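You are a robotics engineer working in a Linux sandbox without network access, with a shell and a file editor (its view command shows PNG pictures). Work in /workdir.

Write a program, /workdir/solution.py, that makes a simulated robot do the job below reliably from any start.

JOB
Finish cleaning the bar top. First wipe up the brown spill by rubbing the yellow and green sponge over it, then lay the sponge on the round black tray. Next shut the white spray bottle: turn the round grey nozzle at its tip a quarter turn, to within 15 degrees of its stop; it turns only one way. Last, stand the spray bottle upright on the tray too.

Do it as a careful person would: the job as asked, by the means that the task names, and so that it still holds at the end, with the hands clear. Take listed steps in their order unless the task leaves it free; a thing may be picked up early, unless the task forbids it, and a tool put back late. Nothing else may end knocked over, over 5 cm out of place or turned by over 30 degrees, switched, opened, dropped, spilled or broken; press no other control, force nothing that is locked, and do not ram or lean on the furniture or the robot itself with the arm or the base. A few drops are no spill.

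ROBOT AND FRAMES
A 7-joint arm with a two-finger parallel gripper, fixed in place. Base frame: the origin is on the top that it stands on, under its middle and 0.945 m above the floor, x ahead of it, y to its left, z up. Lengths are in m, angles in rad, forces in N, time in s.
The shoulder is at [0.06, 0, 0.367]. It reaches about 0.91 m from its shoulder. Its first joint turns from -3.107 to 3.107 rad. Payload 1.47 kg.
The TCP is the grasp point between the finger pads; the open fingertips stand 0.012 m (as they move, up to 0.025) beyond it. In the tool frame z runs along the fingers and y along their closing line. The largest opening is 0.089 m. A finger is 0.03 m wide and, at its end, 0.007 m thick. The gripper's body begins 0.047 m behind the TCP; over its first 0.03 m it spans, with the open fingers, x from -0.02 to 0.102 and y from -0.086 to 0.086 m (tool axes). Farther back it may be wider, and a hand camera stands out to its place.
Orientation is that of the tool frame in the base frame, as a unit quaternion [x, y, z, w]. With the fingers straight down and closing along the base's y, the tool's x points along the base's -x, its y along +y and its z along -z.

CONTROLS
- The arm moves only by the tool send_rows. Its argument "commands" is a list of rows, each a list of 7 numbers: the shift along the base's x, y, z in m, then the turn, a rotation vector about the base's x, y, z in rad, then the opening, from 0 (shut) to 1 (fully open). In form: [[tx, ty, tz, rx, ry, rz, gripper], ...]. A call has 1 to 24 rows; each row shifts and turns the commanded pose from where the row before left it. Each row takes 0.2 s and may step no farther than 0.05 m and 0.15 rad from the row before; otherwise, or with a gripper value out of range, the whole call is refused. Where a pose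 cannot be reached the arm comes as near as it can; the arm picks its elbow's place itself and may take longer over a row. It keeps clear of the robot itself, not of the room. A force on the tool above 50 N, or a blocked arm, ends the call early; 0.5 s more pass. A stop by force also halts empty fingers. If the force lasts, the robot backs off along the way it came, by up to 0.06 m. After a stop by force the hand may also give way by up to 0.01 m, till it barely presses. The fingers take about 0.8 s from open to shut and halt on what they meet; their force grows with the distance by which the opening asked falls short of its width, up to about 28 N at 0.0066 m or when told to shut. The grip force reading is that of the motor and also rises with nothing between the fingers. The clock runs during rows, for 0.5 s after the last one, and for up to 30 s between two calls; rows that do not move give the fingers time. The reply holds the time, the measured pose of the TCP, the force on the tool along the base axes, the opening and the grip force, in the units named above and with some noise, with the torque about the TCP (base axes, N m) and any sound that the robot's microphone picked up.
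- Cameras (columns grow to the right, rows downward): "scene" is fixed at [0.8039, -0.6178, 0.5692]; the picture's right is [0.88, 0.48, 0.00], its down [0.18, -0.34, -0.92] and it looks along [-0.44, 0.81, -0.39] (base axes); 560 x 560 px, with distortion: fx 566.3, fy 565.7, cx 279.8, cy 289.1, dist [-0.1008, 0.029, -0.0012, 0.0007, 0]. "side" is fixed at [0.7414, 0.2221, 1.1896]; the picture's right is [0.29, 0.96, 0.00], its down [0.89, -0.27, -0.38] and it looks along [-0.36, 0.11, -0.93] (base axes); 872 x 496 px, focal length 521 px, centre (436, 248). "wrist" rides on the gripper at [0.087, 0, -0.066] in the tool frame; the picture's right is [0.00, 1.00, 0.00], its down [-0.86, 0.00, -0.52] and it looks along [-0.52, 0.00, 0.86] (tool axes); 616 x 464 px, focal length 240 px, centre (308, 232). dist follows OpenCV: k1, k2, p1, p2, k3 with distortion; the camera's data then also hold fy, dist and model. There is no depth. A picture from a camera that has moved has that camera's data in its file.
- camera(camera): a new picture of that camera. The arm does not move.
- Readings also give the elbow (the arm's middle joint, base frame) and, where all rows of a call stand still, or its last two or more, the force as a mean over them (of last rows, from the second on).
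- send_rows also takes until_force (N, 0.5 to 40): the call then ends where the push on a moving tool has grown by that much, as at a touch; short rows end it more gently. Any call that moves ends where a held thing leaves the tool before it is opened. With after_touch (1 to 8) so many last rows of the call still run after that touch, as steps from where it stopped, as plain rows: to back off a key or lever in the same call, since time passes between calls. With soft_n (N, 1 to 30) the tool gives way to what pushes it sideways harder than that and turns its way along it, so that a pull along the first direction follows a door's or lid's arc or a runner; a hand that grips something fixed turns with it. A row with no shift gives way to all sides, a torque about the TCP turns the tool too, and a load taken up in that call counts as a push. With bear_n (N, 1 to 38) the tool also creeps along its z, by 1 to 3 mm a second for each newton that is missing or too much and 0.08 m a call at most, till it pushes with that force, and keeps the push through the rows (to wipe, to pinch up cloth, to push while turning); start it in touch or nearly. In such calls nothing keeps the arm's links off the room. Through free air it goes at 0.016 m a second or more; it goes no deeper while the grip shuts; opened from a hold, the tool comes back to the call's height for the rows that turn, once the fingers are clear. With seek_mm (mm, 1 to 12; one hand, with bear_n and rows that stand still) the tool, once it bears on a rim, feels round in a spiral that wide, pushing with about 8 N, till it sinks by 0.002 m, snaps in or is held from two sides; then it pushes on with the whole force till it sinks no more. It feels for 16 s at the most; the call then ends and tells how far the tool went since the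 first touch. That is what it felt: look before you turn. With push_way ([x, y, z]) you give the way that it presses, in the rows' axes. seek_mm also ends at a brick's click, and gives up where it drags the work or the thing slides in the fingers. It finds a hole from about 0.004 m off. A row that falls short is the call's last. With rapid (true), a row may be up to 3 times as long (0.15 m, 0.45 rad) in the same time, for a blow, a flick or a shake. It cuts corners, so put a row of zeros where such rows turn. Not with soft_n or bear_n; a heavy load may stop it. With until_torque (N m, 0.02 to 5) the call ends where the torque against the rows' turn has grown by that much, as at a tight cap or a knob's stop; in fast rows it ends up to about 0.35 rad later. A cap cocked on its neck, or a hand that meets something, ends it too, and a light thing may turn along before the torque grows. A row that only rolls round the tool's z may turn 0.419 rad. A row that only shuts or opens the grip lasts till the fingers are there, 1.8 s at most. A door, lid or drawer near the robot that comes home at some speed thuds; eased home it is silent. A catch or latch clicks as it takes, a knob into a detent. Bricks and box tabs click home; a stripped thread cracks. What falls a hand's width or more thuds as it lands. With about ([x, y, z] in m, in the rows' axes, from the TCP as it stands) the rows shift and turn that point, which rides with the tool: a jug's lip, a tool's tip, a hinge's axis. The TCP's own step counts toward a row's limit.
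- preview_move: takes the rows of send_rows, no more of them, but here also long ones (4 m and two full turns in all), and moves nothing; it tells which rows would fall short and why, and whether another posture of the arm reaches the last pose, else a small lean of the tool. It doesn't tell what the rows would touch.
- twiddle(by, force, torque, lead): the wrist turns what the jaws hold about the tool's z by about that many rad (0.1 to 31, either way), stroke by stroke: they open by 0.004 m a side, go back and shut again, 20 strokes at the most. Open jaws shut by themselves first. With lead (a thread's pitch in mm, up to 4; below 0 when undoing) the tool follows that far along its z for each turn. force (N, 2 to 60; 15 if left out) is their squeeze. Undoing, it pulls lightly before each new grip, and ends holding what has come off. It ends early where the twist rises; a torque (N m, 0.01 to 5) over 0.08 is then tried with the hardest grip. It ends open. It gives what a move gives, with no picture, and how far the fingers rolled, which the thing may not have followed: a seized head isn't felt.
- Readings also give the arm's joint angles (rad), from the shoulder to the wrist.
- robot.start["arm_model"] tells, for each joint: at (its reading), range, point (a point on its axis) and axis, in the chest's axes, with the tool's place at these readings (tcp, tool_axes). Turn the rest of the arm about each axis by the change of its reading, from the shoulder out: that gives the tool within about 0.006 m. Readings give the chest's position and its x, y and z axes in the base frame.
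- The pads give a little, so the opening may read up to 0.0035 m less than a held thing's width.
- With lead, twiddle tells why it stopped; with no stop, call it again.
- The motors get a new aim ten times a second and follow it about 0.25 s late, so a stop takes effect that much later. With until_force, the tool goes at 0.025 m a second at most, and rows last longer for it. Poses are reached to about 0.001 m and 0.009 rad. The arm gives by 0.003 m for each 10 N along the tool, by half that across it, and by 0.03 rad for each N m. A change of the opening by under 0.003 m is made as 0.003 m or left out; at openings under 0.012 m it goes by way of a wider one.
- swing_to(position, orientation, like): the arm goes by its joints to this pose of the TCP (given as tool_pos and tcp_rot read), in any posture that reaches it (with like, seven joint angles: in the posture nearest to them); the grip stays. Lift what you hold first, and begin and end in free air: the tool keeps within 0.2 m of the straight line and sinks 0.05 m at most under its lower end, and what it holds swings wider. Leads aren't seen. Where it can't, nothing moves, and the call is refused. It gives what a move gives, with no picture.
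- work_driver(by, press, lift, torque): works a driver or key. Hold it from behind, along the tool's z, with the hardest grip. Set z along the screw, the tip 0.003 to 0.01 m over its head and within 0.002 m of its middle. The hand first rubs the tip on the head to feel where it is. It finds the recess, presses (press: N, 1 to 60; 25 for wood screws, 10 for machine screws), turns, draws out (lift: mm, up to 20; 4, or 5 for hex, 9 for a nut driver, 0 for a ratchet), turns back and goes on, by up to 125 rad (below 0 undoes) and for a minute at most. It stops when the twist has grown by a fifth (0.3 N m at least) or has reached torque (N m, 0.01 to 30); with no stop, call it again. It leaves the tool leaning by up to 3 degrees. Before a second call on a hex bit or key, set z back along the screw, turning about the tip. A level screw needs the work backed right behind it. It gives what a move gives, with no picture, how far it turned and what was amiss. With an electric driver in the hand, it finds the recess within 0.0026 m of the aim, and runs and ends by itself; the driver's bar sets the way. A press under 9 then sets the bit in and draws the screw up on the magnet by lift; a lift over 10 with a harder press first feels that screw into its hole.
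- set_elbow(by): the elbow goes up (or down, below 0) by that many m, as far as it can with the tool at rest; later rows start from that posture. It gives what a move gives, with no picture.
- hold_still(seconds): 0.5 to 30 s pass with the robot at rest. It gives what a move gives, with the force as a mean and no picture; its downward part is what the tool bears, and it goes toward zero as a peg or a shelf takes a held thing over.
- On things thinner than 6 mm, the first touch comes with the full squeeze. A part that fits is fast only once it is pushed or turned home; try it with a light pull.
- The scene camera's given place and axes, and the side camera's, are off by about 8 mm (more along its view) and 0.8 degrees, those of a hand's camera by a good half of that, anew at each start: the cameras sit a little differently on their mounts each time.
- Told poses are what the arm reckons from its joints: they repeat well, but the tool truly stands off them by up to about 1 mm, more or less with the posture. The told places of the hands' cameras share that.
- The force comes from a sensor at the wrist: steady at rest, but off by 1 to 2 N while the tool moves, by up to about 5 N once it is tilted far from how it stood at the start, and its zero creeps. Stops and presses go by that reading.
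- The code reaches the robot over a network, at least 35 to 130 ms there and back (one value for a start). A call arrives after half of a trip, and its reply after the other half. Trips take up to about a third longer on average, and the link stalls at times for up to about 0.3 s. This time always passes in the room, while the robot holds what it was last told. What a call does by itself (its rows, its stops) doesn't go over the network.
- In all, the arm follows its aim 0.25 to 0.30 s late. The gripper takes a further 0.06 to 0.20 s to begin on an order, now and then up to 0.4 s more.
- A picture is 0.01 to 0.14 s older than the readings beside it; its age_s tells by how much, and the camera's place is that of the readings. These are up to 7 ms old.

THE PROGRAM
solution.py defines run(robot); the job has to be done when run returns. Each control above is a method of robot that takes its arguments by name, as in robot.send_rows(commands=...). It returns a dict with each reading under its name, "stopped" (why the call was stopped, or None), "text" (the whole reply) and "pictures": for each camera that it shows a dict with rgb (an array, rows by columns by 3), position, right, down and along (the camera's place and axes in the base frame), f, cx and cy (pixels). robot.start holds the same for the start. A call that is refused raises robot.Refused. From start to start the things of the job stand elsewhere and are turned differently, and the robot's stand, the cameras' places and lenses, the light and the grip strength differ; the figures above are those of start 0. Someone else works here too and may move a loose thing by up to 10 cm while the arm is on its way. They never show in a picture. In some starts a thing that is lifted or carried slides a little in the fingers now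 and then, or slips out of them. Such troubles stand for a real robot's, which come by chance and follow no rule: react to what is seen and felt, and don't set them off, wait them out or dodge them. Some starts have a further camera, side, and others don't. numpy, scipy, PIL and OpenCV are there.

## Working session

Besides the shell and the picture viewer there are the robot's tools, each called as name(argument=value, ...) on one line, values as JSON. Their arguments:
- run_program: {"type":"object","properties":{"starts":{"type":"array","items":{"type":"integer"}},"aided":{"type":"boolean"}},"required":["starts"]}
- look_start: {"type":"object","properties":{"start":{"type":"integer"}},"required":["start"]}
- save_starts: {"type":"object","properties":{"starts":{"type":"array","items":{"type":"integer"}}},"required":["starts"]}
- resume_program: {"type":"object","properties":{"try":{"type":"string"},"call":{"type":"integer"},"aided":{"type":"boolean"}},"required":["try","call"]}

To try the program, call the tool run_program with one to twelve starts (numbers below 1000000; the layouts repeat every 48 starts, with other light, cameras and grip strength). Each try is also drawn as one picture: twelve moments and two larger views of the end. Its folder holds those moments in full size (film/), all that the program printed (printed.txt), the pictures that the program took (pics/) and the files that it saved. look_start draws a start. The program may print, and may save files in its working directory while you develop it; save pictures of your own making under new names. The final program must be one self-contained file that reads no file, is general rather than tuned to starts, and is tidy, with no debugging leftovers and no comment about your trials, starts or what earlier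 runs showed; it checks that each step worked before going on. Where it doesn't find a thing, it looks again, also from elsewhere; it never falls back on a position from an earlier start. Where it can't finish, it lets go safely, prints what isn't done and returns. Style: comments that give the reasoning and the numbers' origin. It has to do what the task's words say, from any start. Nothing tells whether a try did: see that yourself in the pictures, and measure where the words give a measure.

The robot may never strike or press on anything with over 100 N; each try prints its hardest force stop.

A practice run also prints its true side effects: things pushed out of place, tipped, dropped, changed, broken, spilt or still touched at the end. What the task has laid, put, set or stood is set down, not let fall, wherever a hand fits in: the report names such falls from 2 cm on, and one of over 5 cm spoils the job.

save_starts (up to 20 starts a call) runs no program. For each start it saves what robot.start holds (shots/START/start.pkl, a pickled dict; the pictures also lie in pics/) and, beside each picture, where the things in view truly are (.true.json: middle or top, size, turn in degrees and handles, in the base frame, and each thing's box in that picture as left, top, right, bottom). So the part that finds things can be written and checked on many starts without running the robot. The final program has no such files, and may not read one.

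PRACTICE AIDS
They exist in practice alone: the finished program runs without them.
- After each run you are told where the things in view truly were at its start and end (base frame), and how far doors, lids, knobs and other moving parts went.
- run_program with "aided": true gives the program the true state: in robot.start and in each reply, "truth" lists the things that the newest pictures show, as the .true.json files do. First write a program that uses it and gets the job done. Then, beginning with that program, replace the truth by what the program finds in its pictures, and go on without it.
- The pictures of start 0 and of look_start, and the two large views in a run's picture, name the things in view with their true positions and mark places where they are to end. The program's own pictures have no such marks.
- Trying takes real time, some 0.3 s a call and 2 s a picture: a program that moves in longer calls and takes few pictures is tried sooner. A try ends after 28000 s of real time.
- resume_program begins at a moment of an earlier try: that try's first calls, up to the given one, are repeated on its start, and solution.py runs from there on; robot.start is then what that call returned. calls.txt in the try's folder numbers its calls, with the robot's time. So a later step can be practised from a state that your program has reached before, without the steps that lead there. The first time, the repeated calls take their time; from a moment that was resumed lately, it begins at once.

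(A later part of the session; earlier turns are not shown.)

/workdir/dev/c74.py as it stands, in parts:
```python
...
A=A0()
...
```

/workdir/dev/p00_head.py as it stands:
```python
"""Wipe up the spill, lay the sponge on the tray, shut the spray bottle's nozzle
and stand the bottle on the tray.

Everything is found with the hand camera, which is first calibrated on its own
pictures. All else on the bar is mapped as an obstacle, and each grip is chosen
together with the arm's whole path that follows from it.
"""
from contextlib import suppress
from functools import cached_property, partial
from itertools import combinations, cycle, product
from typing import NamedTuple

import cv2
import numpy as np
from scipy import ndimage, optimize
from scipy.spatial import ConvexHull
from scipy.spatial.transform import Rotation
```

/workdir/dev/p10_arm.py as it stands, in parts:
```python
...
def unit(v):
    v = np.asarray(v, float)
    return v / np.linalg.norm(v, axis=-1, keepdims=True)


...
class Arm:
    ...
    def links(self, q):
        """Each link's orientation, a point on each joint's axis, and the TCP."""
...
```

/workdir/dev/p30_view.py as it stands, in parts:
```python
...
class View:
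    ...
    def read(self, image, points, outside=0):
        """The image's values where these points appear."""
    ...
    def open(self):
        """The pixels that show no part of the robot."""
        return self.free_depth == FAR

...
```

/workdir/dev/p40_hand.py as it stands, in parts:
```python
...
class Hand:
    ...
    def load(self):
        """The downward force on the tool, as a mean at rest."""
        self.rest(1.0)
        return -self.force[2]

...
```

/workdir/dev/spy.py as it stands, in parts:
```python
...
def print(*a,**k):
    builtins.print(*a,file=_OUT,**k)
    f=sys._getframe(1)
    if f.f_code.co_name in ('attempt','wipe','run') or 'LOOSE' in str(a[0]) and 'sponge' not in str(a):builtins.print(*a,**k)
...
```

```bash
cd /workdir/dev; cat c74.py; echo ------; cat c75.py; echo ------; cat probe.py; echo -----; cat spy.py; echo -----; cat brief.py; echo ----; cat fault.py
```

```text
exec(open('/workdir/dev/pv.py').read())
np.set_printoptions(precision=3)
class A0(Arm):
    def __init__(s):s.shoulder=np.array([.0601,.0001,.3671])
A=A0()
def zs(q):
    rots,p=A.links(q);j7=p[5]+rots[5]@np.array([-.076,0,.097]);l5=p[4]+rots[3]@np.array([0,0,-.0])
    return np.stack([p[3][...,2],p[4][...,2],j7[...,2],p[6][...,2]],-1)
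def show(name,ok,a,b):
    z=zs(np.linspace(a,b,21));low=min(z[0,3],z[-1,3])
    print('%-10s %-5s'%(name,ok),'start',z[0],'end',z[-1],'under min(own start,tcp low)',(np.minimum(z[0],low)-z.min(0)))
if __name__=='__main__':
    q0=np.array([-0.545,0.958,0.682,1.616,-0.037,-0.663,-0.332]);q1=np.array([-0.476,1.014,0.628,1.84,-0.007,-1.386,-0.711]);I=np.eye(7)
    T=[('from .5',q0+.5*(q1-q0),q1),('from .25',q0+.25*(q1-q0),q1),('from .1',q0+.1*(q1-q0),q1),('to .9',q0,q0+.9*(q1-q0)),('back',q1,q0)]
    T+=[('q6 +%.2f'%s,q0+s*I[5],q1+s*I[5]) for s in (.05,.1,.2,.4)]
    T+=[('only q6',q1+.72*I[5],q1)]
    T+=[('q5 %+.1f'%s,q0+s*I[4],q1+s*I[4]) for s in (-.3,.3,-1.2)]
    T+=[('q2 -.3',q0-.3*I[1],q1-.3*I[1]),('same',q0,q1)]
    for n,a,b in T:show(n,n in('from .5','from .25','back','q6 +0.40','only q6'),a,b)
    show('alt .2',True,q0+.2*I[5],np.array([-0.81,1.45,1.25,1.86,-0.13,-1.15,-1.39]))
    show('alt q5',True,q0+.3*I[4],np.array([-0.86,1.89,1.65,1.84,-0.28,-1.4,-1.83]))
    show('flip',True,q0,np.array([0.92,0.82,-1.05,2.03,-2.77,0.96,-2.88]))
    P=lambda s:np.array(s.split(),float)
    a=P('-1.543  0.552  0.656  1.815 -1.812  0.08   0.679')
    show('1017',False,a,P('-1.654 1.241 0.707 1.619 -1.397 -0.679 -0.025'));show('1017alt',True,a,P('-1.011  1.086 -0.178  1.527 -0.979 -1.204  0.332'))
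    for n,b,a in [('223','-0.557  1.467  2.507  1.661 -1.438  2.161 -0.81','-1.     1.014  2.142  1.707 -0.925  1.63  -0.991'),
      ('1003','-1.613 -1.261  0.854  1.649  1.132  1.877  1.06','-1.363 -0.958  1.044  1.686  0.808  1.587  1.223'),
      ('1011','1.276 -1.501 -0.5    2.283 -1.088  2.151 -1.932','1.059 -1.377 -0.548  2.304 -1.     1.951 -2.037'),
      ('229','-1.441  1.528  2.238  2.052 -0.923  1.586 -2.057','-1.679  1.203  2.115  2.093 -0.625  1.325 -2.278'),
      ('1011b','0.504 -1.56  -0.843  2.178 -0.754  1.639 -2.182','0.276 -1.288 -0.922  2.211 -0.522  1.438 -2.4'),
      ('1004','-1.612 -1.367  0.478  1.863  0.813  2.457  1.558','-1.306 -1.206  0.572  1.913  0.724  2.236  1.805')]:show(n,False,P(a),P(b))
------
import re
src=open('c74.py').read()
exec(src[:src.index('def zs')])
def feat(a,b):
    rots,p=A.links(np.linspace(a,b,11));L=np.stack([p[3][:,2],p[4][:,2],(p[5]+rots[5]@np.array([-.076,0,.097]))[:,2]],1);t=p[6][:,2];low=min(t[0],t[-1])
    return L[0]-L.min(0),low-L.min(0),low-t.min()
def show(name,ok,a,b):
    d,u,s=feat(a,b);print('%-10s %-5s'%(name,ok),'drop',d,'under',u)
if __name__=='__main__':
    # accepted swings: straight routes between a picture and the next plan's goal
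    rows=[]
    for d in sorted(glob.glob('/workdir/runs/0[12]*/log.pkl')):
        if d.split('/')[3]<'017':continue
        D=pickle.load(open(d,'rb'))['log'];Ls=open(d[:-7]+'spy.txt').read().split('\n');a=None
        for i,l in enumerate(Ls):
            m=re.search(r'PIC (\d+)',l)
            if m:a=np.array(D[int(m[1])]['q'])
            elif 'send_rows' in l and 'stand_bottle<attempt' not in l:a=None
            elif l.startswith('    plan') and 'array' in l and a is not None:
                b=np.array(eval(l[l.index('array(')+6:l.rindex('])')+1]));n=int((abs(b-a)*[1,1,1,1,.7,.7,.4]).max()/.7)+1
                sw=[x for x in Ls[i+1:i+n+3] if ' swing_to t ' in x][:n];qs=np.linspace(a,b,n+1)
                for k,x in enumerate(sw):
                    p=np.array(eval(re.search(r'\[.*?\]',x)[0]))
                    if np.linalg.norm(p-A.pose(qs[k+1])[0])>.004:break
                    dq=float(re.search(r'dq (\S+)',x)[1]);rows.append((dq,d.split('/')[3],x.split()[0],qs[k],qs[k+1],*feat(qs[k],qs[k+1])))
                    if dq>.04:break
                a=None
    print(len(rows));pickle.dump(rows,open('swings.pkl','wb'))
    sc=lambda r:np.minimum(r[5],r[6]+.03).max()
    for r in sorted(rows,key=lambda r:-sc(r))[:40]:print(r[0],r[1],r[2],'drop',r[5],'under',r[6],'%.3f'%r[7])
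    print('deviating with low score');
    for r in rows:
        if r[0]>.028 and sc(r)<.05:print(r[0],r[1],r[2],'drop',r[5],'under',r[6],r[4])
------
def run(robot):
    np.set_printoptions(precision=2,suppress=True,linewidth=200)
    class A0(Arm):
        def __init__(s):s.shoulder=np.array([.0601,.0001,.3671])
    arm=A0();now=[np.array(robot.start['joint angles']),robot.start['t']]
    def go(q):
        pos,rot=arm.pose(q)
        try:r=robot.swing_to(position=pos.tolist(),like=q.tolist(),orientation=Rotation.from_matrix(rot).as_quat().tolist())
        except robot.Refused as e:return 'refused'
        dt=r['t']-now[1];now[:]=np.array(r['joint angles']),r['t'];d=abs(now[0]-q).max()
        return ('FLIP %s'%now[0] if d>.3 else 'ok')+' %.1fs'%dt+(' '+r['stopped'][:30] if r['stopped'] else '')
    def creep(q):
        for _ in range(3):
            if abs(q-now[0]).max()>2:go(q)
            for p in np.linspace(now[0],q,int(abs(q-now[0]).max()/.25)+2)[1:]:go(p)
            if abs(now[0]-q).max()<.15:return True
    q0=now[0].copy();q1=np.array([-0.476,1.014,0.628,1.84,-0.007,-1.386,-0.711]);I=np.eye(7)
    T=[('from .5',q0+.5*(q1-q0),q1),('from .25',q0+.25*(q1-q0),q1),('from .1',q0+.1*(q1-q0),q1),('to .9',q0,q0+.9*(q1-q0)),('back',q1,q0)]
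    T+=[('q6 +%.2f'%s,q0+s*I[5],q1+s*I[5]) for s in (.05,.1,.2,.4)]
    T+=[('only q6',q1+.72*I[5],q1)]
    T+=[('q7 %+.1f'%s,q0+s*I[6],q1+s*I[6]) for s in (-.8,-.3,.3,.7,1.5,3)]
    T+=[('q5 %+.1f'%s,q0+s*I[4],q1+s*I[4]) for s in (-.3,.3,-1.2)]
    T+=[('q1 +.3',q0+.3*I[0],q1+.3*I[0]),('q2 -.3',q0-.3*I[1],q1-.3*I[1]),('same',q0,q1)]
    for name,a,b in T:
        print(name,go(b) if creep(a) else 'no start')
-----
import pickle,time,sys,builtins,io
import faulthandler,resource
_OUT=open('spy.txt','w',buffering=1)
faulthandler.enable(_OUT)
def print(*a,**k):
    builtins.print(*a,file=_OUT,**k)
    f=sys._getframe(1)
    if f.f_code.co_name in ('attempt','wipe','run') or 'LOOSE' in str(a[0]) and 'sponge' not in str(a):builtins.print(*a,**k)
np.set_printoptions(precision=3,suppress=True,linewidth=200)
if 'TRUTH' not in globals():TRUTH={}
LOG=[];JOB=[]
_ji=Job.__init__
def _j(s,r):JOB[:]=[s];_ji(s,r)
Job.__init__=_j
def _truth(r):
    for t in r.get('truth',[]) or []:
        o=TRUTH.get(t['name'])
        if o and t['name'] in ('sponge','spray bottle','round tray','coaster','spirit measure','plain tall glass','sugar dish','lemon-lime soda can','sugar-rimmed glass') and np.linalg.norm(np.array(o['centre'])-t['centre'])>.006:print('      TRUTH moved' if JOB and (JOB[0].holds and JOB[0].holds in t['name']) else '      TRUTH LOOSE',t['name'],o['centre'],'->',t['centre'],t.get('tilt',''))
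        TRUTH[t['name']]=t
class Spy:
    def __init__(s,r):s.r=r;s.start=r.start;s.Refused=r.Refused;_truth(r.start);s.last=r.start;s.n=0
    def __getattr__(s,name):
        def f(**k):
            r=getattr(s.r,name)(**k);s.n+=1;_truth(r)
            fr=sys._getframe(1);names=[]
            while fr is not None and len(names)<3:
                if type(fr.f_locals.get('self')).__name__=='Job':names.append(fr.f_code.co_name)
                fr=fr.f_back
            who='<'.join(names)
            if name=='camera':
                LOG.append(dict(n=s.n,who=who,pic={a:b for a,b in r['pictures'][k['camera']].items() if a!='rgb'},png=cv2.imencode('.png',r['pictures'][k['camera']]['rgb'])[1],q=s.last['joint angles'],tool=(np.array(s.last['tool_pos']),Rotation.from_quat(s.last['tcp_rot']).as_matrix()),gap=s.last['finger_gap'],truth=dict(TRUTH),seen=[t['name'] for t in r.get('truth',[]) or []]));print(s.n,who,'PIC',len(LOG)-1,_rss())
            else:
                s.last=r
                extra=[l[:120] for l in r['text'].split('\n') if not l.startswith(('t:','tool_pos','tcp_rot','ft_f','wrist_t','finger_g','gripper_f','joint a','elbow','chest','joints allow','mean force','stopped in'))]
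                if name!='hold_still' or extra or 'stand_b' in who:print(s.n,who,name,'t',r['t'],r['tool_pos'],'F',r['ft_force'],'M',r.get('wrist_torque'),'gap',r['finger_gap'],r['gripper_force'],'dq %.3f'%np.linalg.norm(JOB[0].arm.balls(np.array(r['joint angles']),hand_balls(.05))[0]-JOB[0].arm.balls(np.array(k['like']),hand_balls(.05))[0],axis=1)[4:].max() if 'like' in k else '',(r['stopped'] or '')[:70],extra or '')
                if 'like' in k and abs(np.array(r['joint angles'])-k['like']).max()>.2:print('    like',np.array(k['like']),'got',np.array(r['joint angles']))
            return r
        return f
_run=run
_plan=Room.plan
def _p(self,paths,stages,now,costs=0.0,start=None):
    t=time.time();r=_plan(self,paths,stages,now,costs,start);print('    plan',sys._getframe(2).f_code.co_name,len(paths),r and (int(r.index),round(float(r.clearance),3),r.posture),'%.1fs'%(time.time()-t));return r
Room.plan=_p
def _log(name,show):
    f=globals()[name]
    def g(*a,**k):
        r=f(*a,**k);print('    '+name,show(r));return r
    globals()[name]=g
_fb=lambda t:t and (t.place,round(float(np.degrees(t.yaw)),1),t.rest)
for _n in ('find_tray','find_bottle','find_sponge'):_log(_n,_fb)
_log('find_spill',lambda p:None if p is None else (len(p),p.mean(0)))
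_log('spill_remains',lambda r:(len(r[0]),r[1]))
_log('nozzle_scores',lambda r:(int(r.argmax()),round(float(r.max()),2)))
_bm=bottle_match
def bottle_match(v,b):
    r=_bm(v,b)
    if sys._getframe(1).f_code.co_name=='bottle_in_place':print('    match %.2f'%r)
    return r
_bh=Job.bottle_hangs
def _h(s,g):
    r=_bh(s,g);print('    hangs',r,'lean',(s.twist()-s.untwisted)/(BOTTLE_WEIGHT*BOTTLE_SWING),'load %.1f'%(-s.hand.force[2]-s.unloaded),TRUTH.get('spray bottle',{}).get('tilt'));return r
Job.bottle_hangs=_h
_sl0=Job.slide
def _sl1(s):
    r=_sl0(s);print('    slid %.3f'%r);return r
Job.slide=_sl1
_fit=fit_bottle
def fit_bottle(v,b):
    r=_fit(v,b)
    if sys._getframe(1).f_code.co_name=='leave_neck':print('    refit',r and (r.place-b.place)@v[0].tool[1])
    return r
def run(robot):
    try:_run(Spy(robot))
    finally:
        pickle.dump(dict(log=LOG,start={k:v for k,v in robot.start.items() if k!='pictures'}),open('log.pkl','wb'))
        print('END',_rss())
-----
# compact digest of a spy log: perception failures, matches, plan clearances, early stops, force changes
import sys,re,ast
import numpy as np
for d in sys.argv[1:]:
    LE=np.zeros(3);out=[];F0=None;prev=None
    for l in open(f'/workdir/runs/{d}/spy.txt'):
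        l=l.rstrip();w=l.split()
        if not w: continue
        if w[0].startswith('find_'):
            if w[1]=='None':out.append(w[0][5:]+':NONE@'+str(prev))
        elif w[0]=='match':out.append('m'+w[1])
        elif w[0]=='nozzle_scores':out.append('noz'+w[1][1:]+w[2][:-1])
        elif w[0]=='spill_remains':out.append('left%s seen%.2f'%(w[1][1:],float(re.findall(r'\d+\.?\d*',w[2].replace('float64',''))[0])))
        elif w[0]=='plan':
            if w[1] not in('look_from','look_past_sponge'):out.append(w[1][:6]+':'+(w[4].strip(',') if len(w)>4 and w[3]!='None' else 'None'))
            elif w[3]=='None':out.append(w[1]+':None')
        elif w[0].isdigit():
            prev=w[0]
            m=re.search(r'F (\[.*?\]) M (\[.*?\]) gap (\S+) (\S+)(.*)',l)
            if not m: continue
            F=np.array(ast.literal_eval(m[1]));who=w[1].split('<')[0];rest=m[5].strip()
            if w[2]=='swing_to':
                if float(rest.split()[1])>.022 or len(rest)>9:out.append(f'[{w[0]} swing {rest[:90]}]')
                F0=F;continue
            if who in('stand_bottle','leave_neck','turn_nozzle') and w[2]=='send_rows' and F0 is not None:
                dF=F-F0
                if np.linalg.norm(dF[:2])>1.0 or (who!='stand_bottle' and abs(dF[2])>1.2):out.append(f'[{w[0]} {who[:5]} dF {np.round(dF,1).tolist()} g{m[3]}]')
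            if rest and 'as much as was' not in rest:out.append(f'[{w[0]} {who} {rest[:110]}]')
            elif rest and who not in('lower','wipe','press_and_draw'):out.append(f'[{w[0]} {who} {rest[:40]}]')
        elif w[0]=='hangs':
            v=np.array([float(x) for x in l[l.index('[')+1:l.index(']')].split()]);LE=np.maximum(LE,abs(v))
            if w[1]!='True':out.append('HANG '+l.strip())
        elif w[0]=='slid':
            if float(w[1])>.003:out.append('slid'+w[1])
        elif w[0]=='refit':
            if w[1]=='None':out.append('refitNone')
            else:
                v=np.array([float(x) for x in l[l.index('[')+1:l.index(']')].split()])
                if np.linalg.norm(v)>.003:out.append('refit%s'%v)
        elif w[0]=='END':out.append('peak'+w[-1])
        elif w[0] not in('TRUTH','LIMITS','like') and 'The spill is' not in l:out.append('\n!! '+l[:160]+'\n')
    print('==',d,' '.join(out),'lean',LE)
----
PLAN={'0.071 0.449 0.461': [('loose', 7, 0.036)], '0.442 0.160 0.451': [('loose', 4, 0.036)], '0.393 -0.153 0.445': [('slide', 3, 0.02)], '0.213 0.330 0.417': [('loose', 8, 0.038)]}

FAULTS=[];LEG=[0]
def _due(name):
    for f in FAULTS:
        if f[0]==name:FAULTS.remove(f);builtins.print('FAULT',f);print('FAULT',f);return f
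def _shift(t,f):return t._replace(place=t.place+np.array([f[1],f[2],0]),yaw=t.yaw+f[3])
def _hook(method,name,attr):
    g=getattr(Job,method)
    def h(s,*a,**k):
        f=_due(name)
        if f:setattr(s.room,attr,_shift(getattr(s.room,attr),f))
        return g(s,*a,**k)
    h.__name__=method;setattr(Job,method,h)
_hook('wipe','sponge','sponge');_hook('turn_nozzle','nozzle','bottle');_hook('lay_sponge','tray','tray');_hook('shut_nozzle','early','bottle')
_bw=Job.bottle_ways
def _b(s):
    f=_due('neck')
    if f:s.room.bottle=_shift(s.room.bottle,f)
    f=_due('tray2')
    if f:s.room.tray=_shift(s.room.tray,f);s.room.sponge=_shift(s.room.sponge,f)
    return _bw(s)
Job.bottle_ways=_b
_sl=Job.slide
def _slide(s):
    r=_sl(s);print('    slide',r,'true',TRUTH.get('spray bottle',{}).get('centre'),s.held_thing().place);return r
Job.slide=_slide
_send=Hand.send
def _s(s,steps,**o):
    fr=sys._getframe(1);names=[]
    while fr is not None:names.append(fr.f_code.co_name);fr=fr.f_back
    j=JOB[0];name=None
    if j.holds=='sponge' and len(steps)>5:
        if 'carry_sponge' in names:name='drop_lay' if 'lay_sponge' in names else 'drop_carry'
        elif 'bear_n' in o:name='drop_wipe'
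    if j.holds=='bottle' and 'carry_bottle' in names:
        LEG[0]+=1
        for f in FAULTS:
            if f[0] in ('slide','loose') and f[1]==LEG[0]:
                FAULTS.remove(f);builtins.print('FAULT',f);print('FAULT',f);keep=s.opening;z=s.pose[0][2]
                if f[0]=='slide':
                    _send(s,[[0,0,-.005,0,0,0]]*14,until_force=6);s.opening=.036;_send(s,np.zeros((2,6)))
                    _send(s,[[0,0,f[2]/4,0,0,0]]*4);s.opening=keep;_send(s,np.zeros((2,6)))
                    _send(s,[[0,0,(z-s.pose[0][2])/4,0,0,0]]*4)
                else:
                    s.opening=f[2];_send(s,np.zeros((3,6)));s.opening=keep;_send(s,np.zeros((2,6)))
                break
    f=name and _due(name)
    if not f:return _send(s,steps,**o)
    k=max(1,int(f[1]*len(steps)));_send(s,steps[:k],**o);keep=s.opening
    s.opening=f[2];_send(s,np.zeros((2,6)))
    if len(f)>3:_send(s,[np.r_[f[3],0,0,0]]*2)
    if name=='drop_wipe':
        _send(s,[[0,0,.02,0,0,0]]*2+list(steps[k:k+6]));k+=6
    s.opening=keep;_send(s,np.zeros((2,6)))
    if name=='drop_wipe':_send(s,[[0,0,-.02,0,0,0]]*2)
    return _send(s,steps[k:],**o)
Hand.send=_s
_run2=run
def run(robot):
    FAULTS[:]=PLAN.get('%.3f %.3f %.3f'%tuple(robot.start['tool_pos']),[])
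    _run2(robot)
```

```bash
cd /workdir/dev; sed -n 300,520p p50_job.py; cat pv.py
```

```text
        else:
            room.bottle = thing
            hand.move([backed_off(self.leave_neck() if held else hand.pose, 0.07)], speed=0.05)

    def leave_neck(self):
        """Open by steps while sinking between trigger and shoulder, and begin to withdraw;
        gives the pose from which. Barely open, the fingers still steady the bottle."""
        hand, room = self.hand, self.room
        loose = min(hand.gap + 0.006, MAX_GAP)    # wider than the steps if it has slipped askew
        for gap, duck in NECK_STEPS:
            hand.grip(max(gap, loose))
            # If it did not hang straight, its neck moves as it rocks upright.
            seen = fit_bottle([hand.picture()], room.bottle)
            if seen and level_distance(seen.place, room.bottle.place) > 0.005:
                room.bottle = room.bottle._replace(place=seen.place)
            pose = holding(room.bottle, self.grip)
            hand.follow([shifted(pose, -duck * EZ)], speed=0.025, until_force=8)
        for duck in (NECK_DUCK, NECK_DUCK + 0.004):
            hand.follow([shifted(pose, -duck * EZ)], speed=0.025, until_force=8)
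            low = hand.pose
            hand.follow([backed_off(low, 0.03)], speed=0.025)
            if hand.load() - self.unloaded < 1.5:
                break
            hand.follow([low], speed=0.025)       # it has caught: try a little lower
        return low

    # ------------------------------------------------------------ the sponge

    def sponge_places(self):
        """Places for the sponge on the tray, with their costs: on the half
        that is away from the bottle, which leaves that a free way in."""
        tray = self.room.tray.place
        away = np.arctan2(*(tray - self.room.bottle.place)[1::-1])
        return [(tray + 0.075 * heading(away + side) + TRAY_FLOOR * EZ, 0.004 * abs(side))
                for side in np.radians([0, 45, -45, 90, -90])]

    def errand(self, yaw):
        """The outermost places that the sponge has to reach next, turned this way."""
        if not len(self.wet):
            return [Thing(self.room.tray.place + TRAY_FLOOR * EZ, yaw)]
        track = wipe_track(self.wet, yaw)
        return track[:2] + track[-2:]

    def plan_pickup(self, sponge):
        """The best grip on a sponge lying there for its errand, and its plan; or None twice."""
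        paths, costs, grips = [], [], []
        for turned in SPONGE_TURNS:
            errand = self.errand(sponge.yaw + turned)
            places = [sponge] + carry_places(sponge, errand[0]) + errand
            for grip, cost in sponge_grips():
                path = [holding(place, grip) for place in places]
                paths.append([shifted(path[0], 0.065 * EZ)] + path)
                costs.append(cost + 0.003 * abs(turned))
                grips.append(grip)
        stages = [Stage(MAX_GAP, touch="bar")] * 2 + [Stage(SPONGE_GRIP, touch="bar")] * (len(places) - 1)
        plan = self.plan(paths, stages, costs)
        return plan and grips[plan.index], plan

    def take_sponge(self):
        """Get the sponge into the fingers, first drawing it out to where they fit."""
        room = self.room
        for _ in range(15):
            if room.sponge.rest in ("side", "end"):
                self.topple_sponge()
                continue
            grip, plan = self.plan_pickup(room.sponge)
            clearance = plan.clearance if plan else 0
            if clearance < 0.03 and self.drag_sponge(self.roomier_place(clearance)):
                continue
            if plan is None:
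                raise Trouble("the sponge is out of reach")
            if self.pick_up(grip, plan.posture):
                return
        raise Trouble("the sponge could not be picked up")

    def pick_up(self, grip, posture):
        hand = self.hand
        hand.grip(MAX_GAP)
        hand.travel(posture)
        if not self.see_sponge():
            return False
        pose = holding(self.room.sponge, grip)
        hand.move([shifted(pose, 0.04 * EZ)])
        if not hand.follow([pose], speed=0.025, until_force=6):
            hand.grip(SPONGE_GRIP)
            if self.has_sponge():
                self.holds, self.grip = "sponge", grip
                hand.follow([shifted(pose, CARRY * EZ)], speed=0.06)
                if self.has_sponge():
                    return True
            self.holds = ""
            hand.grip(MAX_GAP)
        hand.move([shifted(pose, 0.065 * EZ)])
        self.see_sponge()
        return False

    def has_sponge(self):
        """Empty fingers at this opening read no force."""
        return self.hand.squeeze > 2.5 and self.hand.gap > SPONGE_GRIP - 0.004

    def check_sponge(self):
        if not self.has_sponge():
            raise Trouble("the sponge slipped out")

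    def roomier_place(self, clearance):
        """The nearest place on the way to the spill (or to the tray's middle, if it is
        in there) where the sponge can be gripped with room to spare; else the best."""
        sponge, tray, best = self.room.sponge, self.room.tray.place, None
        aim = tray if level_distance(sponge.place, tray) < TRAY_RADIUS else self.spill.mean(0)
        way = unit((aim - sponge.place) * LEVEL)
        for distance in np.arange(0.03, level_distance(aim, sponge.place), 0.025):
            there = sponge._replace(place=sponge.place + distance * way)
            dry = box_distance(there.to_own(self.wet), -SPONGE / 2, SPONGE / 2).min(initial=1)
            if clearance > 0.045 or dry < (0.003 if clearance else -0.01):
                break
            _, plan = self.plan_pickup(there)
            if plan and plan.clearance > clearance + 0.004:
                best, clearance = there.place, plan.clearance
        return best

    def drag_sponge(self, goal):
        """Draw the sponge towards a place under two fingertips: the hand reaches
        farther that way, and fits into tighter corners. False if it cannot."""
        if goal is None:
            return False
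        place = self.room.sponge.place
        way, distance = unit(goal - place), np.linalg.norm(goal - place)
        # Pressed behind its middle it slides; pressed ahead of it, it slowly rolls
        # over, so that is done only for want of reach, and for a short way.
        return any(self.press_and_draw(place + ahead * way + SPONGE[2] * EZ, way * min(most, distance + 0.006))
                   for ahead, most in ((-0.008, 1), (-0.008, 0.06), (-0.001, 0.04), (0.007, 0.025), (0.014, 0.018)))

    def topple_sponge(self):
        """Roll a sponge that stands on a narrow side back onto a broad one."""
        sponge = self.room.sponge
        height, across = sponge_size(sponge.rest)[2], heading(sponge.yaw + np.pi / 2)
        inward = np.sign(across @ (self.room.tray.place - sponge.place)) * across
        if not any(self.press_and_draw(sponge.place + 0.008 * way + height * EZ, height * way)
                   for way in (inward, -inward)):
            raise Trouble("the sponge stands on its side, out of reach")

    def press_and_draw(self, point, stroke):
        """Press on the sponge at this point and draw along; False if out of reach."""
        hand, room, paths, costs = self.hand, self.room, [], []
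        outward = np.arctan2(*(point - self.arm.shoulder)[1::-1])
        for side, lean, flip in product(np.radians([0, 15, -15, 35, -35, 90, -90, 135, -135, 180]),
                                        np.radians([12, 25, 35, 43, 50, 58]), (1, -1)):
            rot = tool_frame(np.sin(lean) * heading(outward + side) - np.cos(lean) * EZ,
                             flip * heading(outward + side + np.pi / 2))
            pose = (point - 0.005 * EZ - lowest_corner(rot, PRESS_GAP), rot)
            drawn = [shifted(pose, share * stroke) for share in np.linspace(0, 1, 6)]
            paths.append([shifted(drawn[0], 0.05 * EZ)] + drawn + [shifted(drawn[-1], 0.05 * EZ)])
            costs.append(0.01 * lean + 0.01 * (rot[2, 0] < 0))    # the camera sees more from above
        plan = self.plan(paths, [Stage(PRESS_GAP, touch="bar")] * 8, costs)
        if plan is None:
            return False
        hand.grip(PRESS_GAP)
        hand.travel(plan.posture)
        before = room.sponge
        if self.see_sponge():
            pressed = shifted(paths[plan.index][1], room.sponge.place - before.place)
            hand.move([shifted(pressed, 0.017 * EZ)])
            hand.follow([shifted(pressed, -0.004 * EZ)], speed=0.02, until_force=3)
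            hand.follow([shifted(hand.pose, stroke)], speed=0.05, bear_n=4, push_way=[0, 0, -1])
            hand.move([shifted(hand.pose, 0.05 * EZ)])
            room.sponge = room.sponge._replace(place=room.sponge.place + stroke)
            self.see_sponge()
        return True

    def sponge_stage(self, touch=""):
        centres = (SPONGE_BALLS[:, :3] - self.grip[0]) @ self.grip[1]
        return Stage(SPONGE_GRIP, np.column_stack([centres, SPONGE_BALLS[:, 3]]), touch)

    def carry_sponge(self, errands, costs):
        """Carry the sponge low over the bar to above the start of the best
        of these errands (lists of places); gives that start."""
        hand, here, last = self.hand, self.held_thing(), CARRY_POSES - 1
        paths = [[holding(place, self.grip) for place in carry_places(here, errand[0]) + errand]
                 for errand in errands]
        stages = [self.sponge_stage("bar")] * len(paths[0])
        plan = self.plan(paths, stages, costs, from_here=True)
        if plan and plan.clearance > TIGHT:
            hand.move(paths[plan.index][:CARRY_POSES])
        else:
            # The arm needs another posture or a way round.
            plan = self.plan([path[last:] for path in paths], stages[last:], costs)
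            if plan is None:
                raise Trouble("no way to carry the sponge")
            hand.travel(plan.posture, self.sponge_stage())
        self.check_sponge()
        return errands[plan.index][0]

    def wipe(self):
        """Rub over the spill, there and back, till no brown is left."""
        hand = self.hand
        if not self.holds:
            self.take_sponge()
        for _ in range(3):
            yaw = self.held_thing().yaw
            start = self.carry_sponge([self.errand(yaw + turned) for turned in SPONGE_TURNS],
                                      0.003 * abs(SPONGE_TURNS))
            track = [holding(place, self.grip) for place in wipe_track(self.wet, start.yaw)]
            hand.move([shifted(track[0], 0.02 * EZ)])
            hand.follow([shifted(track[0], -0.004 * EZ)], speed=0.02, until_force=3)
            self.check_sponge()
            # 6 N keeps the whole underside on the bar and the fingertips off it.
            hand.follow(track[1:] + track[-2::-1], speed=0.06, origin=track[0],
                        bear_n=6, push_way=[0, 0, -1])
            self.check_sponge()
            hand.move([shifted(hand.pose, CARRY * EZ)], speed=0.06)
            left, share_seen = spill_remains(self.look_past_sponge(), self.spill)
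            if len(left):
                self.wet = left
            elif share_seen > 0.85:
                break
        else:
            print("After three rubbings the bar could not be seen to be quite clean.")
        self.wet = np.zeros((0, 3))

    def look_past_sponge(self):
        """Pictures of the spill's place with the sponge held low, from two places,
import sys,pickle,glob,time,os
exec(''.join(open('/workdir/dev/'+f).read() for f in 'p00_head.py p10_arm.py p20_room.py truthworld.py p30_view.py'.split()+[f for f in ['p31_find.py','p32_bottle.py','p33_map.py'] if os.path.exists('/workdir/dev/'+f)]))
np.set_printoptions(precision=4,suppress=True,linewidth=200)
RUNS=[f[:-8] for f in sorted(glob.glob('/workdir/runs/*/log.pkl')) if f.split('/')[3][:3]>='008']
def loadrun(d,cal=True):
    if not os.path.isdir(str(d)):d=[r for r in RUNS if r.endswith('start%s'%d) or str(d)==r.split('/')[-1]][-1]
    D=pickle.load(open(d+'/log.pkl','rb'));A=Arm(D['start']);M=Mount();V=[]
    for e in D['log']:
        pic=dict(e['pic'],rgb=cv2.imdecode(e['png'],1));v=View(pic,M,e.get('tool') or A.pose(e['q']),e['gap'],A.balls(np.array(e['q']),hand_balls(e['gap'])));v.e=e;v.who=e['who'];v.T=e['truth'];V.append(v)
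    if cal:
        if os.path.exists(d+'/mount.npy'):M.error=np.load(d+'/mount.npy');M.balance(V[:10])
        else:M.calibrate(V[:10]);np.save(d+'/mount.npy',M.error)
    return A,M,V
def sheet(ims,cols,w,name='/workdir/dev/v.png'):
    ims=[cv2.resize(np.ascontiguousarray(i if i.ndim==3 else np.dstack([i]*3)).astype(np.uint8),(w,int(w*i.shape[0]/i.shape[1])),interpolation=cv2.INTER_AREA if w<i.shape[1] else cv2.INTER_NEAREST) for i in ims]
    h=max(i.shape[0] for i in ims);S=np.zeros((h*-(-len(ims)//cols),w*cols,3),np.uint8)
    for k,i in enumerate(ims):S[k//cols*h:k//cols*h+i.shape[0],k%cols*w:k%cols*w+w]=i
    cv2.imwrite(name,S[...,::-1])
def truebottle(v):
    W=TW(v.T);return Thing(W.b+(v.T['spray bottle']['centre'][2]-.135)*EZ*(v.T['spray bottle']['centre'][2]>.1375),W.by)
def drawb(v,b,r=70,k=3):
    u=np.round(v.project(b.to_base([-.012,0,.235]))).astype(int);I=np.pad(v.rgb,((r,r),(r,r),(0,0)))[max(u[1],0):max(u[1],0)+2*r,max(u[0],0):max(u[0],0)+2*r]
    if I.size==0:return np.zeros((2*r*k,2*r*k,3),np.uint8)
    I=cv2.resize(I,None,fx=k,fy=k,interpolation=cv2.INTER_CUBIC);P,n,i,o=bottle_edges(v,b)
    for p,c in zip(v.project(b.to_base(P)),i):cv2.circle(I,tuple(np.round((p-np.maximum(u,0)+r+.5)*k-.5).astype(int)),1,[0,(255,0,0),(255,0,255),(255,255,0)][c],-1)
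    return I
```

```bash
cd /workdir/dev; cat > c76.py <<'E'
src=open('c74.py').read()
exec(src[:src.index('def zs')])
rows=pickle.load(open('swings.pkl','rb'))
Q=np.array([r[4] for r in rows]);dq=np.array([r[0] for r in rows])
def feat(q):
    rots,p=A.links(q);s,e,w,t=p[0],p[3],p[4],p[6]
    line=unit(w-s);off=(e-s)-((e-s)*line).sum(-1,keepdims=True)*line
    return np.stack([off[...,2],unit(off)[...,2],e[...,2],w[...,2]-e[...,2],t[...,2]-e[...,2]],-1)
F=feat(Q)
o=np.argsort(F[:,0])
print('lowest elbows');
for i in o[:60]:print('%.3f'%dq[i],rows[i][1],rows[i][2],F[i],Q[i])
print('all deviating')
for i in np.where(dq>.028)[0]:print('%.3f'%dq[i],rows[i][1],rows[i][2],F[i],Q[i])
E
OMP_NUM_THREADS=1 python c76.py | cut -c1-150
```

```text
lowest elbows
0.163 017_start223 129 [-0.083 -0.439  0.44   0.284  0.075] [-0.557  1.467  2.507  1.661 -1.438  2.161 -0.81 ]
0.092 021_start1004 216 [-0.067 -0.314  0.472  0.3    0.053] [-1.612 -1.367  0.478  1.863  0.813  2.457  1.558]
0.040 021_start1004 228 [-0.067 -0.43   0.418  0.213  0.003] [-1.901 -1.509  0.889  1.404  1.51   1.942  1.494]
0.101 025_start1011 116 [-0.062 -0.251  0.405  0.215  0.047] [ 0.504 -1.56  -0.843  2.178 -0.754  1.639 -2.182]
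0.027 021_start1004 225 [-0.059 -0.27   0.414  0.203 -0.018] [-1.919 -1.516  0.943  1.895  1.688  2.045  1.932]
0.015 021_start1004 224 [-0.059 -0.376  0.429  0.209 -0.043] [-1.873 -1.468  0.926  1.416  1.442  2.311  2.248]
0.071 021_start1011 115 [-0.058 -0.225  0.433  0.26   0.039] [ 1.276 -1.501 -0.5    2.283 -1.088  2.151 -1.932]
0.122 023_start229 125 [-0.058 -0.247  0.412  0.206  0.041] [-1.441  1.528  2.238  2.052 -0.923  1.586 -2.057]
0.109 020_start1011 120 [-0.055 -0.263  0.448  0.236  0.038] [ 1.103 -1.413 -0.82   1.81  -0.937  1.868 -1.642]
0.009 021_start1004 229 [-0.053 -0.644  0.401  0.156 -0.011] [-1.937 -1.582  0.779  0.914  1.408  1.921  1.06 ]
0.041 021_start1004 220 [-0.049 -0.31   0.494  0.267  0.017] [-1.759 -1.258  0.752  1.419  1.024  2.511  2.508]
0.010 025_start1011 115 [-0.041 -0.151  0.416  0.21   0.021] [ 0.895 -1.543 -0.679  2.454 -0.749  1.61  -2.38 ]
0.038 021_start1004 254 [-0.041 -0.186  0.497  0.275  0.018] [-1.927 -1.27   0.532  1.912  0.839  2.644  2.306]
0.006 022_start1003 211 [-0.038 -0.144  0.42   0.188 -0.054] [-1.612 -1.507  0.852  2.32   1.264  2.585  1.932]
0.101 021_start1003 188 [-0.033 -0.176  0.489  0.233  0.025] [-1.613 -1.261  0.854  1.649  1.132  1.877  1.06 ]
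0.006 021_start1004 232 [-0.032 -0.453  0.478  0.202  0.016] [-1.81  -1.299  0.879  0.844  1.134  2.117  1.683]
0.016 019_start216 126 [-0.032 -0.116  0.428  0.201 -0.043] [-0.049  1.501  2.45   2.437 -1.142  2.24  -1.06 ]
0.006 021_start1004 241 [-0.032 -0.379  0.488  0.213  0.006] [-1.516 -1.257  0.92   0.922  0.889  2.494  2.182]
0.013 022_start1003 210 [-0.029 -0.151  0.423  0.139 -0.097] [-1.578 -1.45   1.171  1.696  1.02   2.513  1.691]
0.001 021_start1004 238 [-0.029 -0.237  0.394  0.097 -0.067] [-1.526 -1.535  1.253  1.185  0.716  2.314  2.556]
0.004 021_start1003 176 [-0.029 -0.306  0.443  0.154 -0.054] [-1.506 -1.39   1.1    0.99   0.942  2.478  1.932]
0.016 021_start1003 289 [-0.028 -0.109  0.482  0.259  0.032] [ 1.005 -1.346  0.227  2.277 -0.133  2.142  2.431]
0.021 019_start216 133 [-0.023 -0.114  0.492  0.218 -0.02 ] [-0.285  1.251  2.277  1.777 -1.448  2.279 -1.309]
0.022 019_start216 129 [-0.02  -0.086  0.451  0.169 -0.089] [ 0.078  1.381  2.161  2.048 -1.042  2.285 -1.009]
0.025 022_start1002 315 [-0.019 -0.096  0.508  0.225  0.007] [-1.637 -1.189  0.863  1.685  1.345  1.987 -2.057]
0.027 020_start1011 117 [-0.017 -0.067  0.472  0.218  0.   ] [ 1.021 -1.361 -0.55   2.31  -0.985  1.921 -2.057]
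0.003 022_start1011 118 [-0.016 -0.131  0.452  0.139 -0.052] [-1.791  1.337  1.909  1.202 -0.854  1.831 -0.686]
0.002 021_start1003 179 [-0.016 -0.188  0.413  0.091 -0.019] [-1.516 -1.462  1.299  0.945  0.597  1.686  1.309]
0.010 022_start1004 136 [-0.016 -0.056  0.4    0.14  -0.034] [ 1.306 -1.567 -0.913  2.649 -0.554  1.435 -2.431]
0.010 021_start1004 136 [-0.015 -0.052  0.401  0.139 -0.035] [ 1.302 -1.564 -0.912  2.651 -0.551  1.431 -2.431]
0.014 020_start1011 114 [-0.015 -0.05   0.409  0.186 -0.024] [ 1.423 -1.582 -0.516  2.722 -0.809  1.676 -2.431]
0.003 022_start1003 203 [-0.013 -0.156  0.446  0.122 -0.056] [-1.751 -1.35   1.278  0.917  0.855  1.83   1.309]
0.010 021_start1004 215 [-0.012 -0.067  0.506  0.205 -0.032] [-1.62  -1.182  0.964  1.62   0.637  2.311  1.592]
0.025 021_start1003 185 [-0.01  -0.087  0.486  0.165 -0.002] [-1.506 -1.216  1.218  1.118  0.716  1.751  1.06 ]
0.000 024_start236 135 [-0.01  -0.034  0.405  0.135 -0.039] [ 1.278 -1.551 -0.903  2.665 -0.537  1.413 -2.431]
0.057 021_start1002 185 [-0.007 -0.037  0.485  0.172 -0.001] [-1.053  1.249  2.097  1.753 -0.421  1.805 -1.184]
0.035 022_start1003 193 [-0.006 -0.052  0.488  0.159 -0.004] [-1.61  -1.203  1.255  1.114  0.76   1.627  0.935]
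0.020 020_start1011 91 [-0.006 -0.019  0.424  0.182 -0.039] [ 1.64  -1.534 -0.483  2.697 -0.879  1.815 -1.932]
0.011 025_start1011 112 [-0.004 -0.013  0.419  0.175 -0.034] [ 1.319 -1.549 -0.519  2.729 -0.761  1.606 -2.556]
0.005 021_start1004 235 [-0.003 -0.025  0.504  0.173 -0.073] [-2.083 -1.148  1.214  1.199  1.282  2.03   1.808]
0.019 021_start1011 89 [-0.003 -0.01   0.427  0.18  -0.041] [ 1.628 -1.525 -0.482  2.697 -0.875  1.805 -1.932]
0.006 022_start1003 207 [-0.002 -0.021  0.418  0.067 -0.122] [-1.545 -1.416  1.452  1.07   0.8    2.456  1.434]
0.019 021_start1011 112 [-0.002 -0.007  0.428  0.179 -0.043] [ 1.631 -1.522 -0.484  2.697 -0.876  1.802 -1.932]
0.011 021_start1004 253 [-0.002 -0.011  0.54   0.22  -0.034] [-1.984 -1.047  0.957  1.483  0.807  2.498  1.938]
0.001 021_start1004 244 [-0.001 -0.011  0.485  0.142 -0.085] [-1.853 -1.192  1.374  0.868  0.853  2.351  1.558]
0.008 020_start1001 180 [-0.001 -0.003  0.443  0.111 -0.067] [ 1.509 -1.377 -1.177  2.048 -0.741  1.448 -2.556]
0.008 020_start1011 124 [-0.001 -0.004  0.467  0.128 -0.093] [ 1.707 -1.283 -1.242  1.575 -0.762  1.961 -0.945]
0.002 022_start1011 126 [-0.    -0.001  0.455  0.177 -0.07 ] [-0.988  1.414  2.525  2.512 -0.964  2.164 -0.935]
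0.003 017_start213 88 [ 0.001  0.02   0.346 -0.027 -0.266] [ 0.457  1.635  1.526  0.716 -1.198  1.856 -2.306]
0.018 019_start216 125 [ 0.002  0.007  0.458  0.122 -0.114] [-0.097  1.327  1.98   1.942 -0.746  2.144 -0.586]
0.018 019_start216 130 [ 0.003  0.014  0.461  0.115 -0.126] [ 0.251  1.299  1.88   1.657 -0.956  2.379 -0.935]
0.017 023_start232 235 [ 0.005  0.031  0.488  0.141 -0.068] [-0.994  1.208  1.923  1.544 -1.135  1.577  0.935]
0.008 020_start1001 141 [ 0.007  0.025  0.425  0.119 -0.059] [ 1.568 -1.483 -0.906  2.645 -0.469  1.413 -2.556]
0.003 022_start1002 247 [ 0.007  0.028  0.438  0.095 -0.072] [-1.138  1.398  1.984  2.274 -0.879  1.241 -2.182]
0.008 020_start1001 177 [ 0.007  0.026  0.425  0.119 -0.059] [ 1.57  -1.483 -0.905  2.646 -0.468  1.413 -2.556]
0.001 021_start1002 223 [ 0.008  0.027  0.461  0.173 -0.04 ] [-0.927  1.399  2.578  2.545 -0.811  1.643 -0.436]
0.012 022_start1011 121 [ 0.008  0.049  0.479  0.122 -0.105] [-1.365  1.23   1.856  1.513 -0.762  1.97  -0.686]
0.009 023_start229 151 [ 0.009  0.032  0.419  0.112 -0.053] [-1.323  1.502  2.225  2.701 -0.719  1.217 -2.057]
0.010 024_start237 184 [ 0.01   0.044  0.492  0.147 -0.071] [-0.905  1.219  2.078  1.895 -1.338  1.711  2.057]
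0.010 019_start216 136 [ 0.01   0.083  0.479  0.113 -0.079] [-0.822  1.208  1.727  1.191 -0.701  1.68  -1.808]
all deviating
0.038 017_start222 136 [ 0.158  0.789  0.66   0.019 -0.228] [-1.652 -0.052  1.547  1.74   0.044  1.411 -0.81 ]
0.163 017_start223 129 [-0.083 -0.439  0.44   0.284  0.075] [-0.557  1.467  2.507  1.661 -1.438  2.161 -0.81 ]
0.109 020_start1011 120 [-0.055 -0.263  0.448  0.236  0.038] [ 1.103 -1.413 -0.82   1.81  -0.937  1.868 -1.642]
0.057 021_start1002 185 [-0.007 -0.037  0.485  0.172 -0.001] [-1.053  1.249  2.097  1.753 -0.421  1.805 -1.184]
0.101 021_start1003 188 [-0.033 -0.176  0.489  0.233  0.025] [-1.613 -1.261  0.854  1.649  1.132  1.877  1.06 ]
0.092 021_start1004 216 [-0.067 -0.314  0.472  0.3    0.053] [-1.612 -1.367  0.478  1.863  0.813  2.457  1.558]
0.041 021_start1004 220 [-0.049 -0.31   0.494  0.267  0.017] [-1.759 -1.258  0.752  1.419  1.024  2.511  2.508]
0.040 021_start1004 228 [-0.067 -0.43   0.418  0.213  0.003] [-1.901 -1.509  0.889  1.404  1.51   1.942  1.494]
0.038 021_start1004 254 [-0.041 -0.186  0.497  0.275  0.018] [-1.927 -1.27   0.532  1.912  0.839  2.644  2.306]
0.071 021_start1011 115 [-0.058 -0.225  0.433  0.26   0.039] [ 1.276 -1.501 -0.5    2.283 -1.088  2.151 -1.932]
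0.035 022_start1003 193 [-0.006 -0.052  0.488  0.159 -0.004] [-1.61  -1.203  1.255  1.114  0.76   1.627  0.935]
0.122 023_start229 125 [-0.058 -0.247  0.412  0.206  0.041] [-1.441  1.528  2.238  2.052 -0.923  1.586 -2.057]
0.101 025_start1011 116 [-0.062 -0.251  0.405  0.215  0.047] [ 0.504 -1.56  -0.843  2.178 -0.754  1.639 -2.182]
```

```bash
cd /workdir/dev; cat > c77.py <<'E'
import re,collections
src=open('c74.py').read()
exec(src[:src.index('def zs')])
def feat(q):
    rots,p=A.links(q);s,e,w,t=p[0],p[3],p[4],p[6]
    line=unit(w-s);off=(e-s)-((e-s)*line).sum(-1,keepdims=True)*line
    return off[...,2]
R=collections.defaultdict(list)
for f in sorted(glob.glob('/workdir/runs/0[12]*/spy.txt')):
    if f.split('/')[3]<'015':continue
    for l in open(f):
        if l.startswith('    plan') and 'array' in l:
            b=np.array(eval(l[l.index('array(')+6:l.rindex('])')+1]));R[l.split()[1]].append((round(float(feat(b)),3),f.split('/')[3]))
for k,v in R.items():
    v.sort();print(k,len(v),sum(x[0]<0 for x in v),v[:8])
E
OMP_NUM_THREADS=1 python c77.py | cut -c1-330
```

```text
look_from 1327 51 [(-0.083, '017_start223'), (-0.067, '021_start1004'), (-0.062, '025_start1011'), (-0.059, '021_start1004'), (-0.058, '021_start1011'), (-0.058, '023_start229'), (-0.053, '017_start223'), (-0.053, '021_start1004')]
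plan_pickup 127 0 [(0.025, '017_start213'), (0.032, '019_start216'), (0.042, '022_start1003'), (0.043, '021_start1003'), (0.045, '022_start1011'), (0.047, '015_start202'), (0.047, '023_start233'), (0.049, '025_start1002')]
press_and_draw 45 0 [(0.017, '016_start211'), (0.044, '023_start230'), (0.046, '020_start1001'), (0.054, '016_start211'), (0.065, '023_start233'), (0.073, '020_start1002'), (0.073, '021_start1002'), (0.073, '022_start1002')]
carry_sponge 125 0 [(0.001, '017_start213'), (0.02, '015_start208'), (0.029, '017_start213'), (0.04, '015_start205'), (0.044, '019_start227'), (0.048, '021_start1002'), (0.048, '022_start1017'), (0.049, '025_start1002')]
look_past_sponge 115 0 [(0.009, '015_start205'), (0.046, '022_start1017'), (0.063, '015_start208'), (0.079, '022_start1017'), (0.081, '024_start237'), (0.083, '022_start1004'), (0.084, '024_start236'), (0.085, '020_start1000')]
turn_nozzle 71 0 [(0.02, '024_start234'), (0.063, '015_start201'), (0.063, '020_start1017'), (0.064, '015_start201'), (0.065, '017_start222'), (0.066, '023_start233'), (0.068, '020_start1017'), (0.068, '022_start1017')]
stand_bottle 75 0 [(0.036, '022_start1003'), (0.038, '020_start1011'), (0.04, '019_start25'), (0.042, '017_start217'), (0.043, '016_start211'), (0.044, '025_start1002'), (0.046, '015_start200'), (0.046, '023_start228')]
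```

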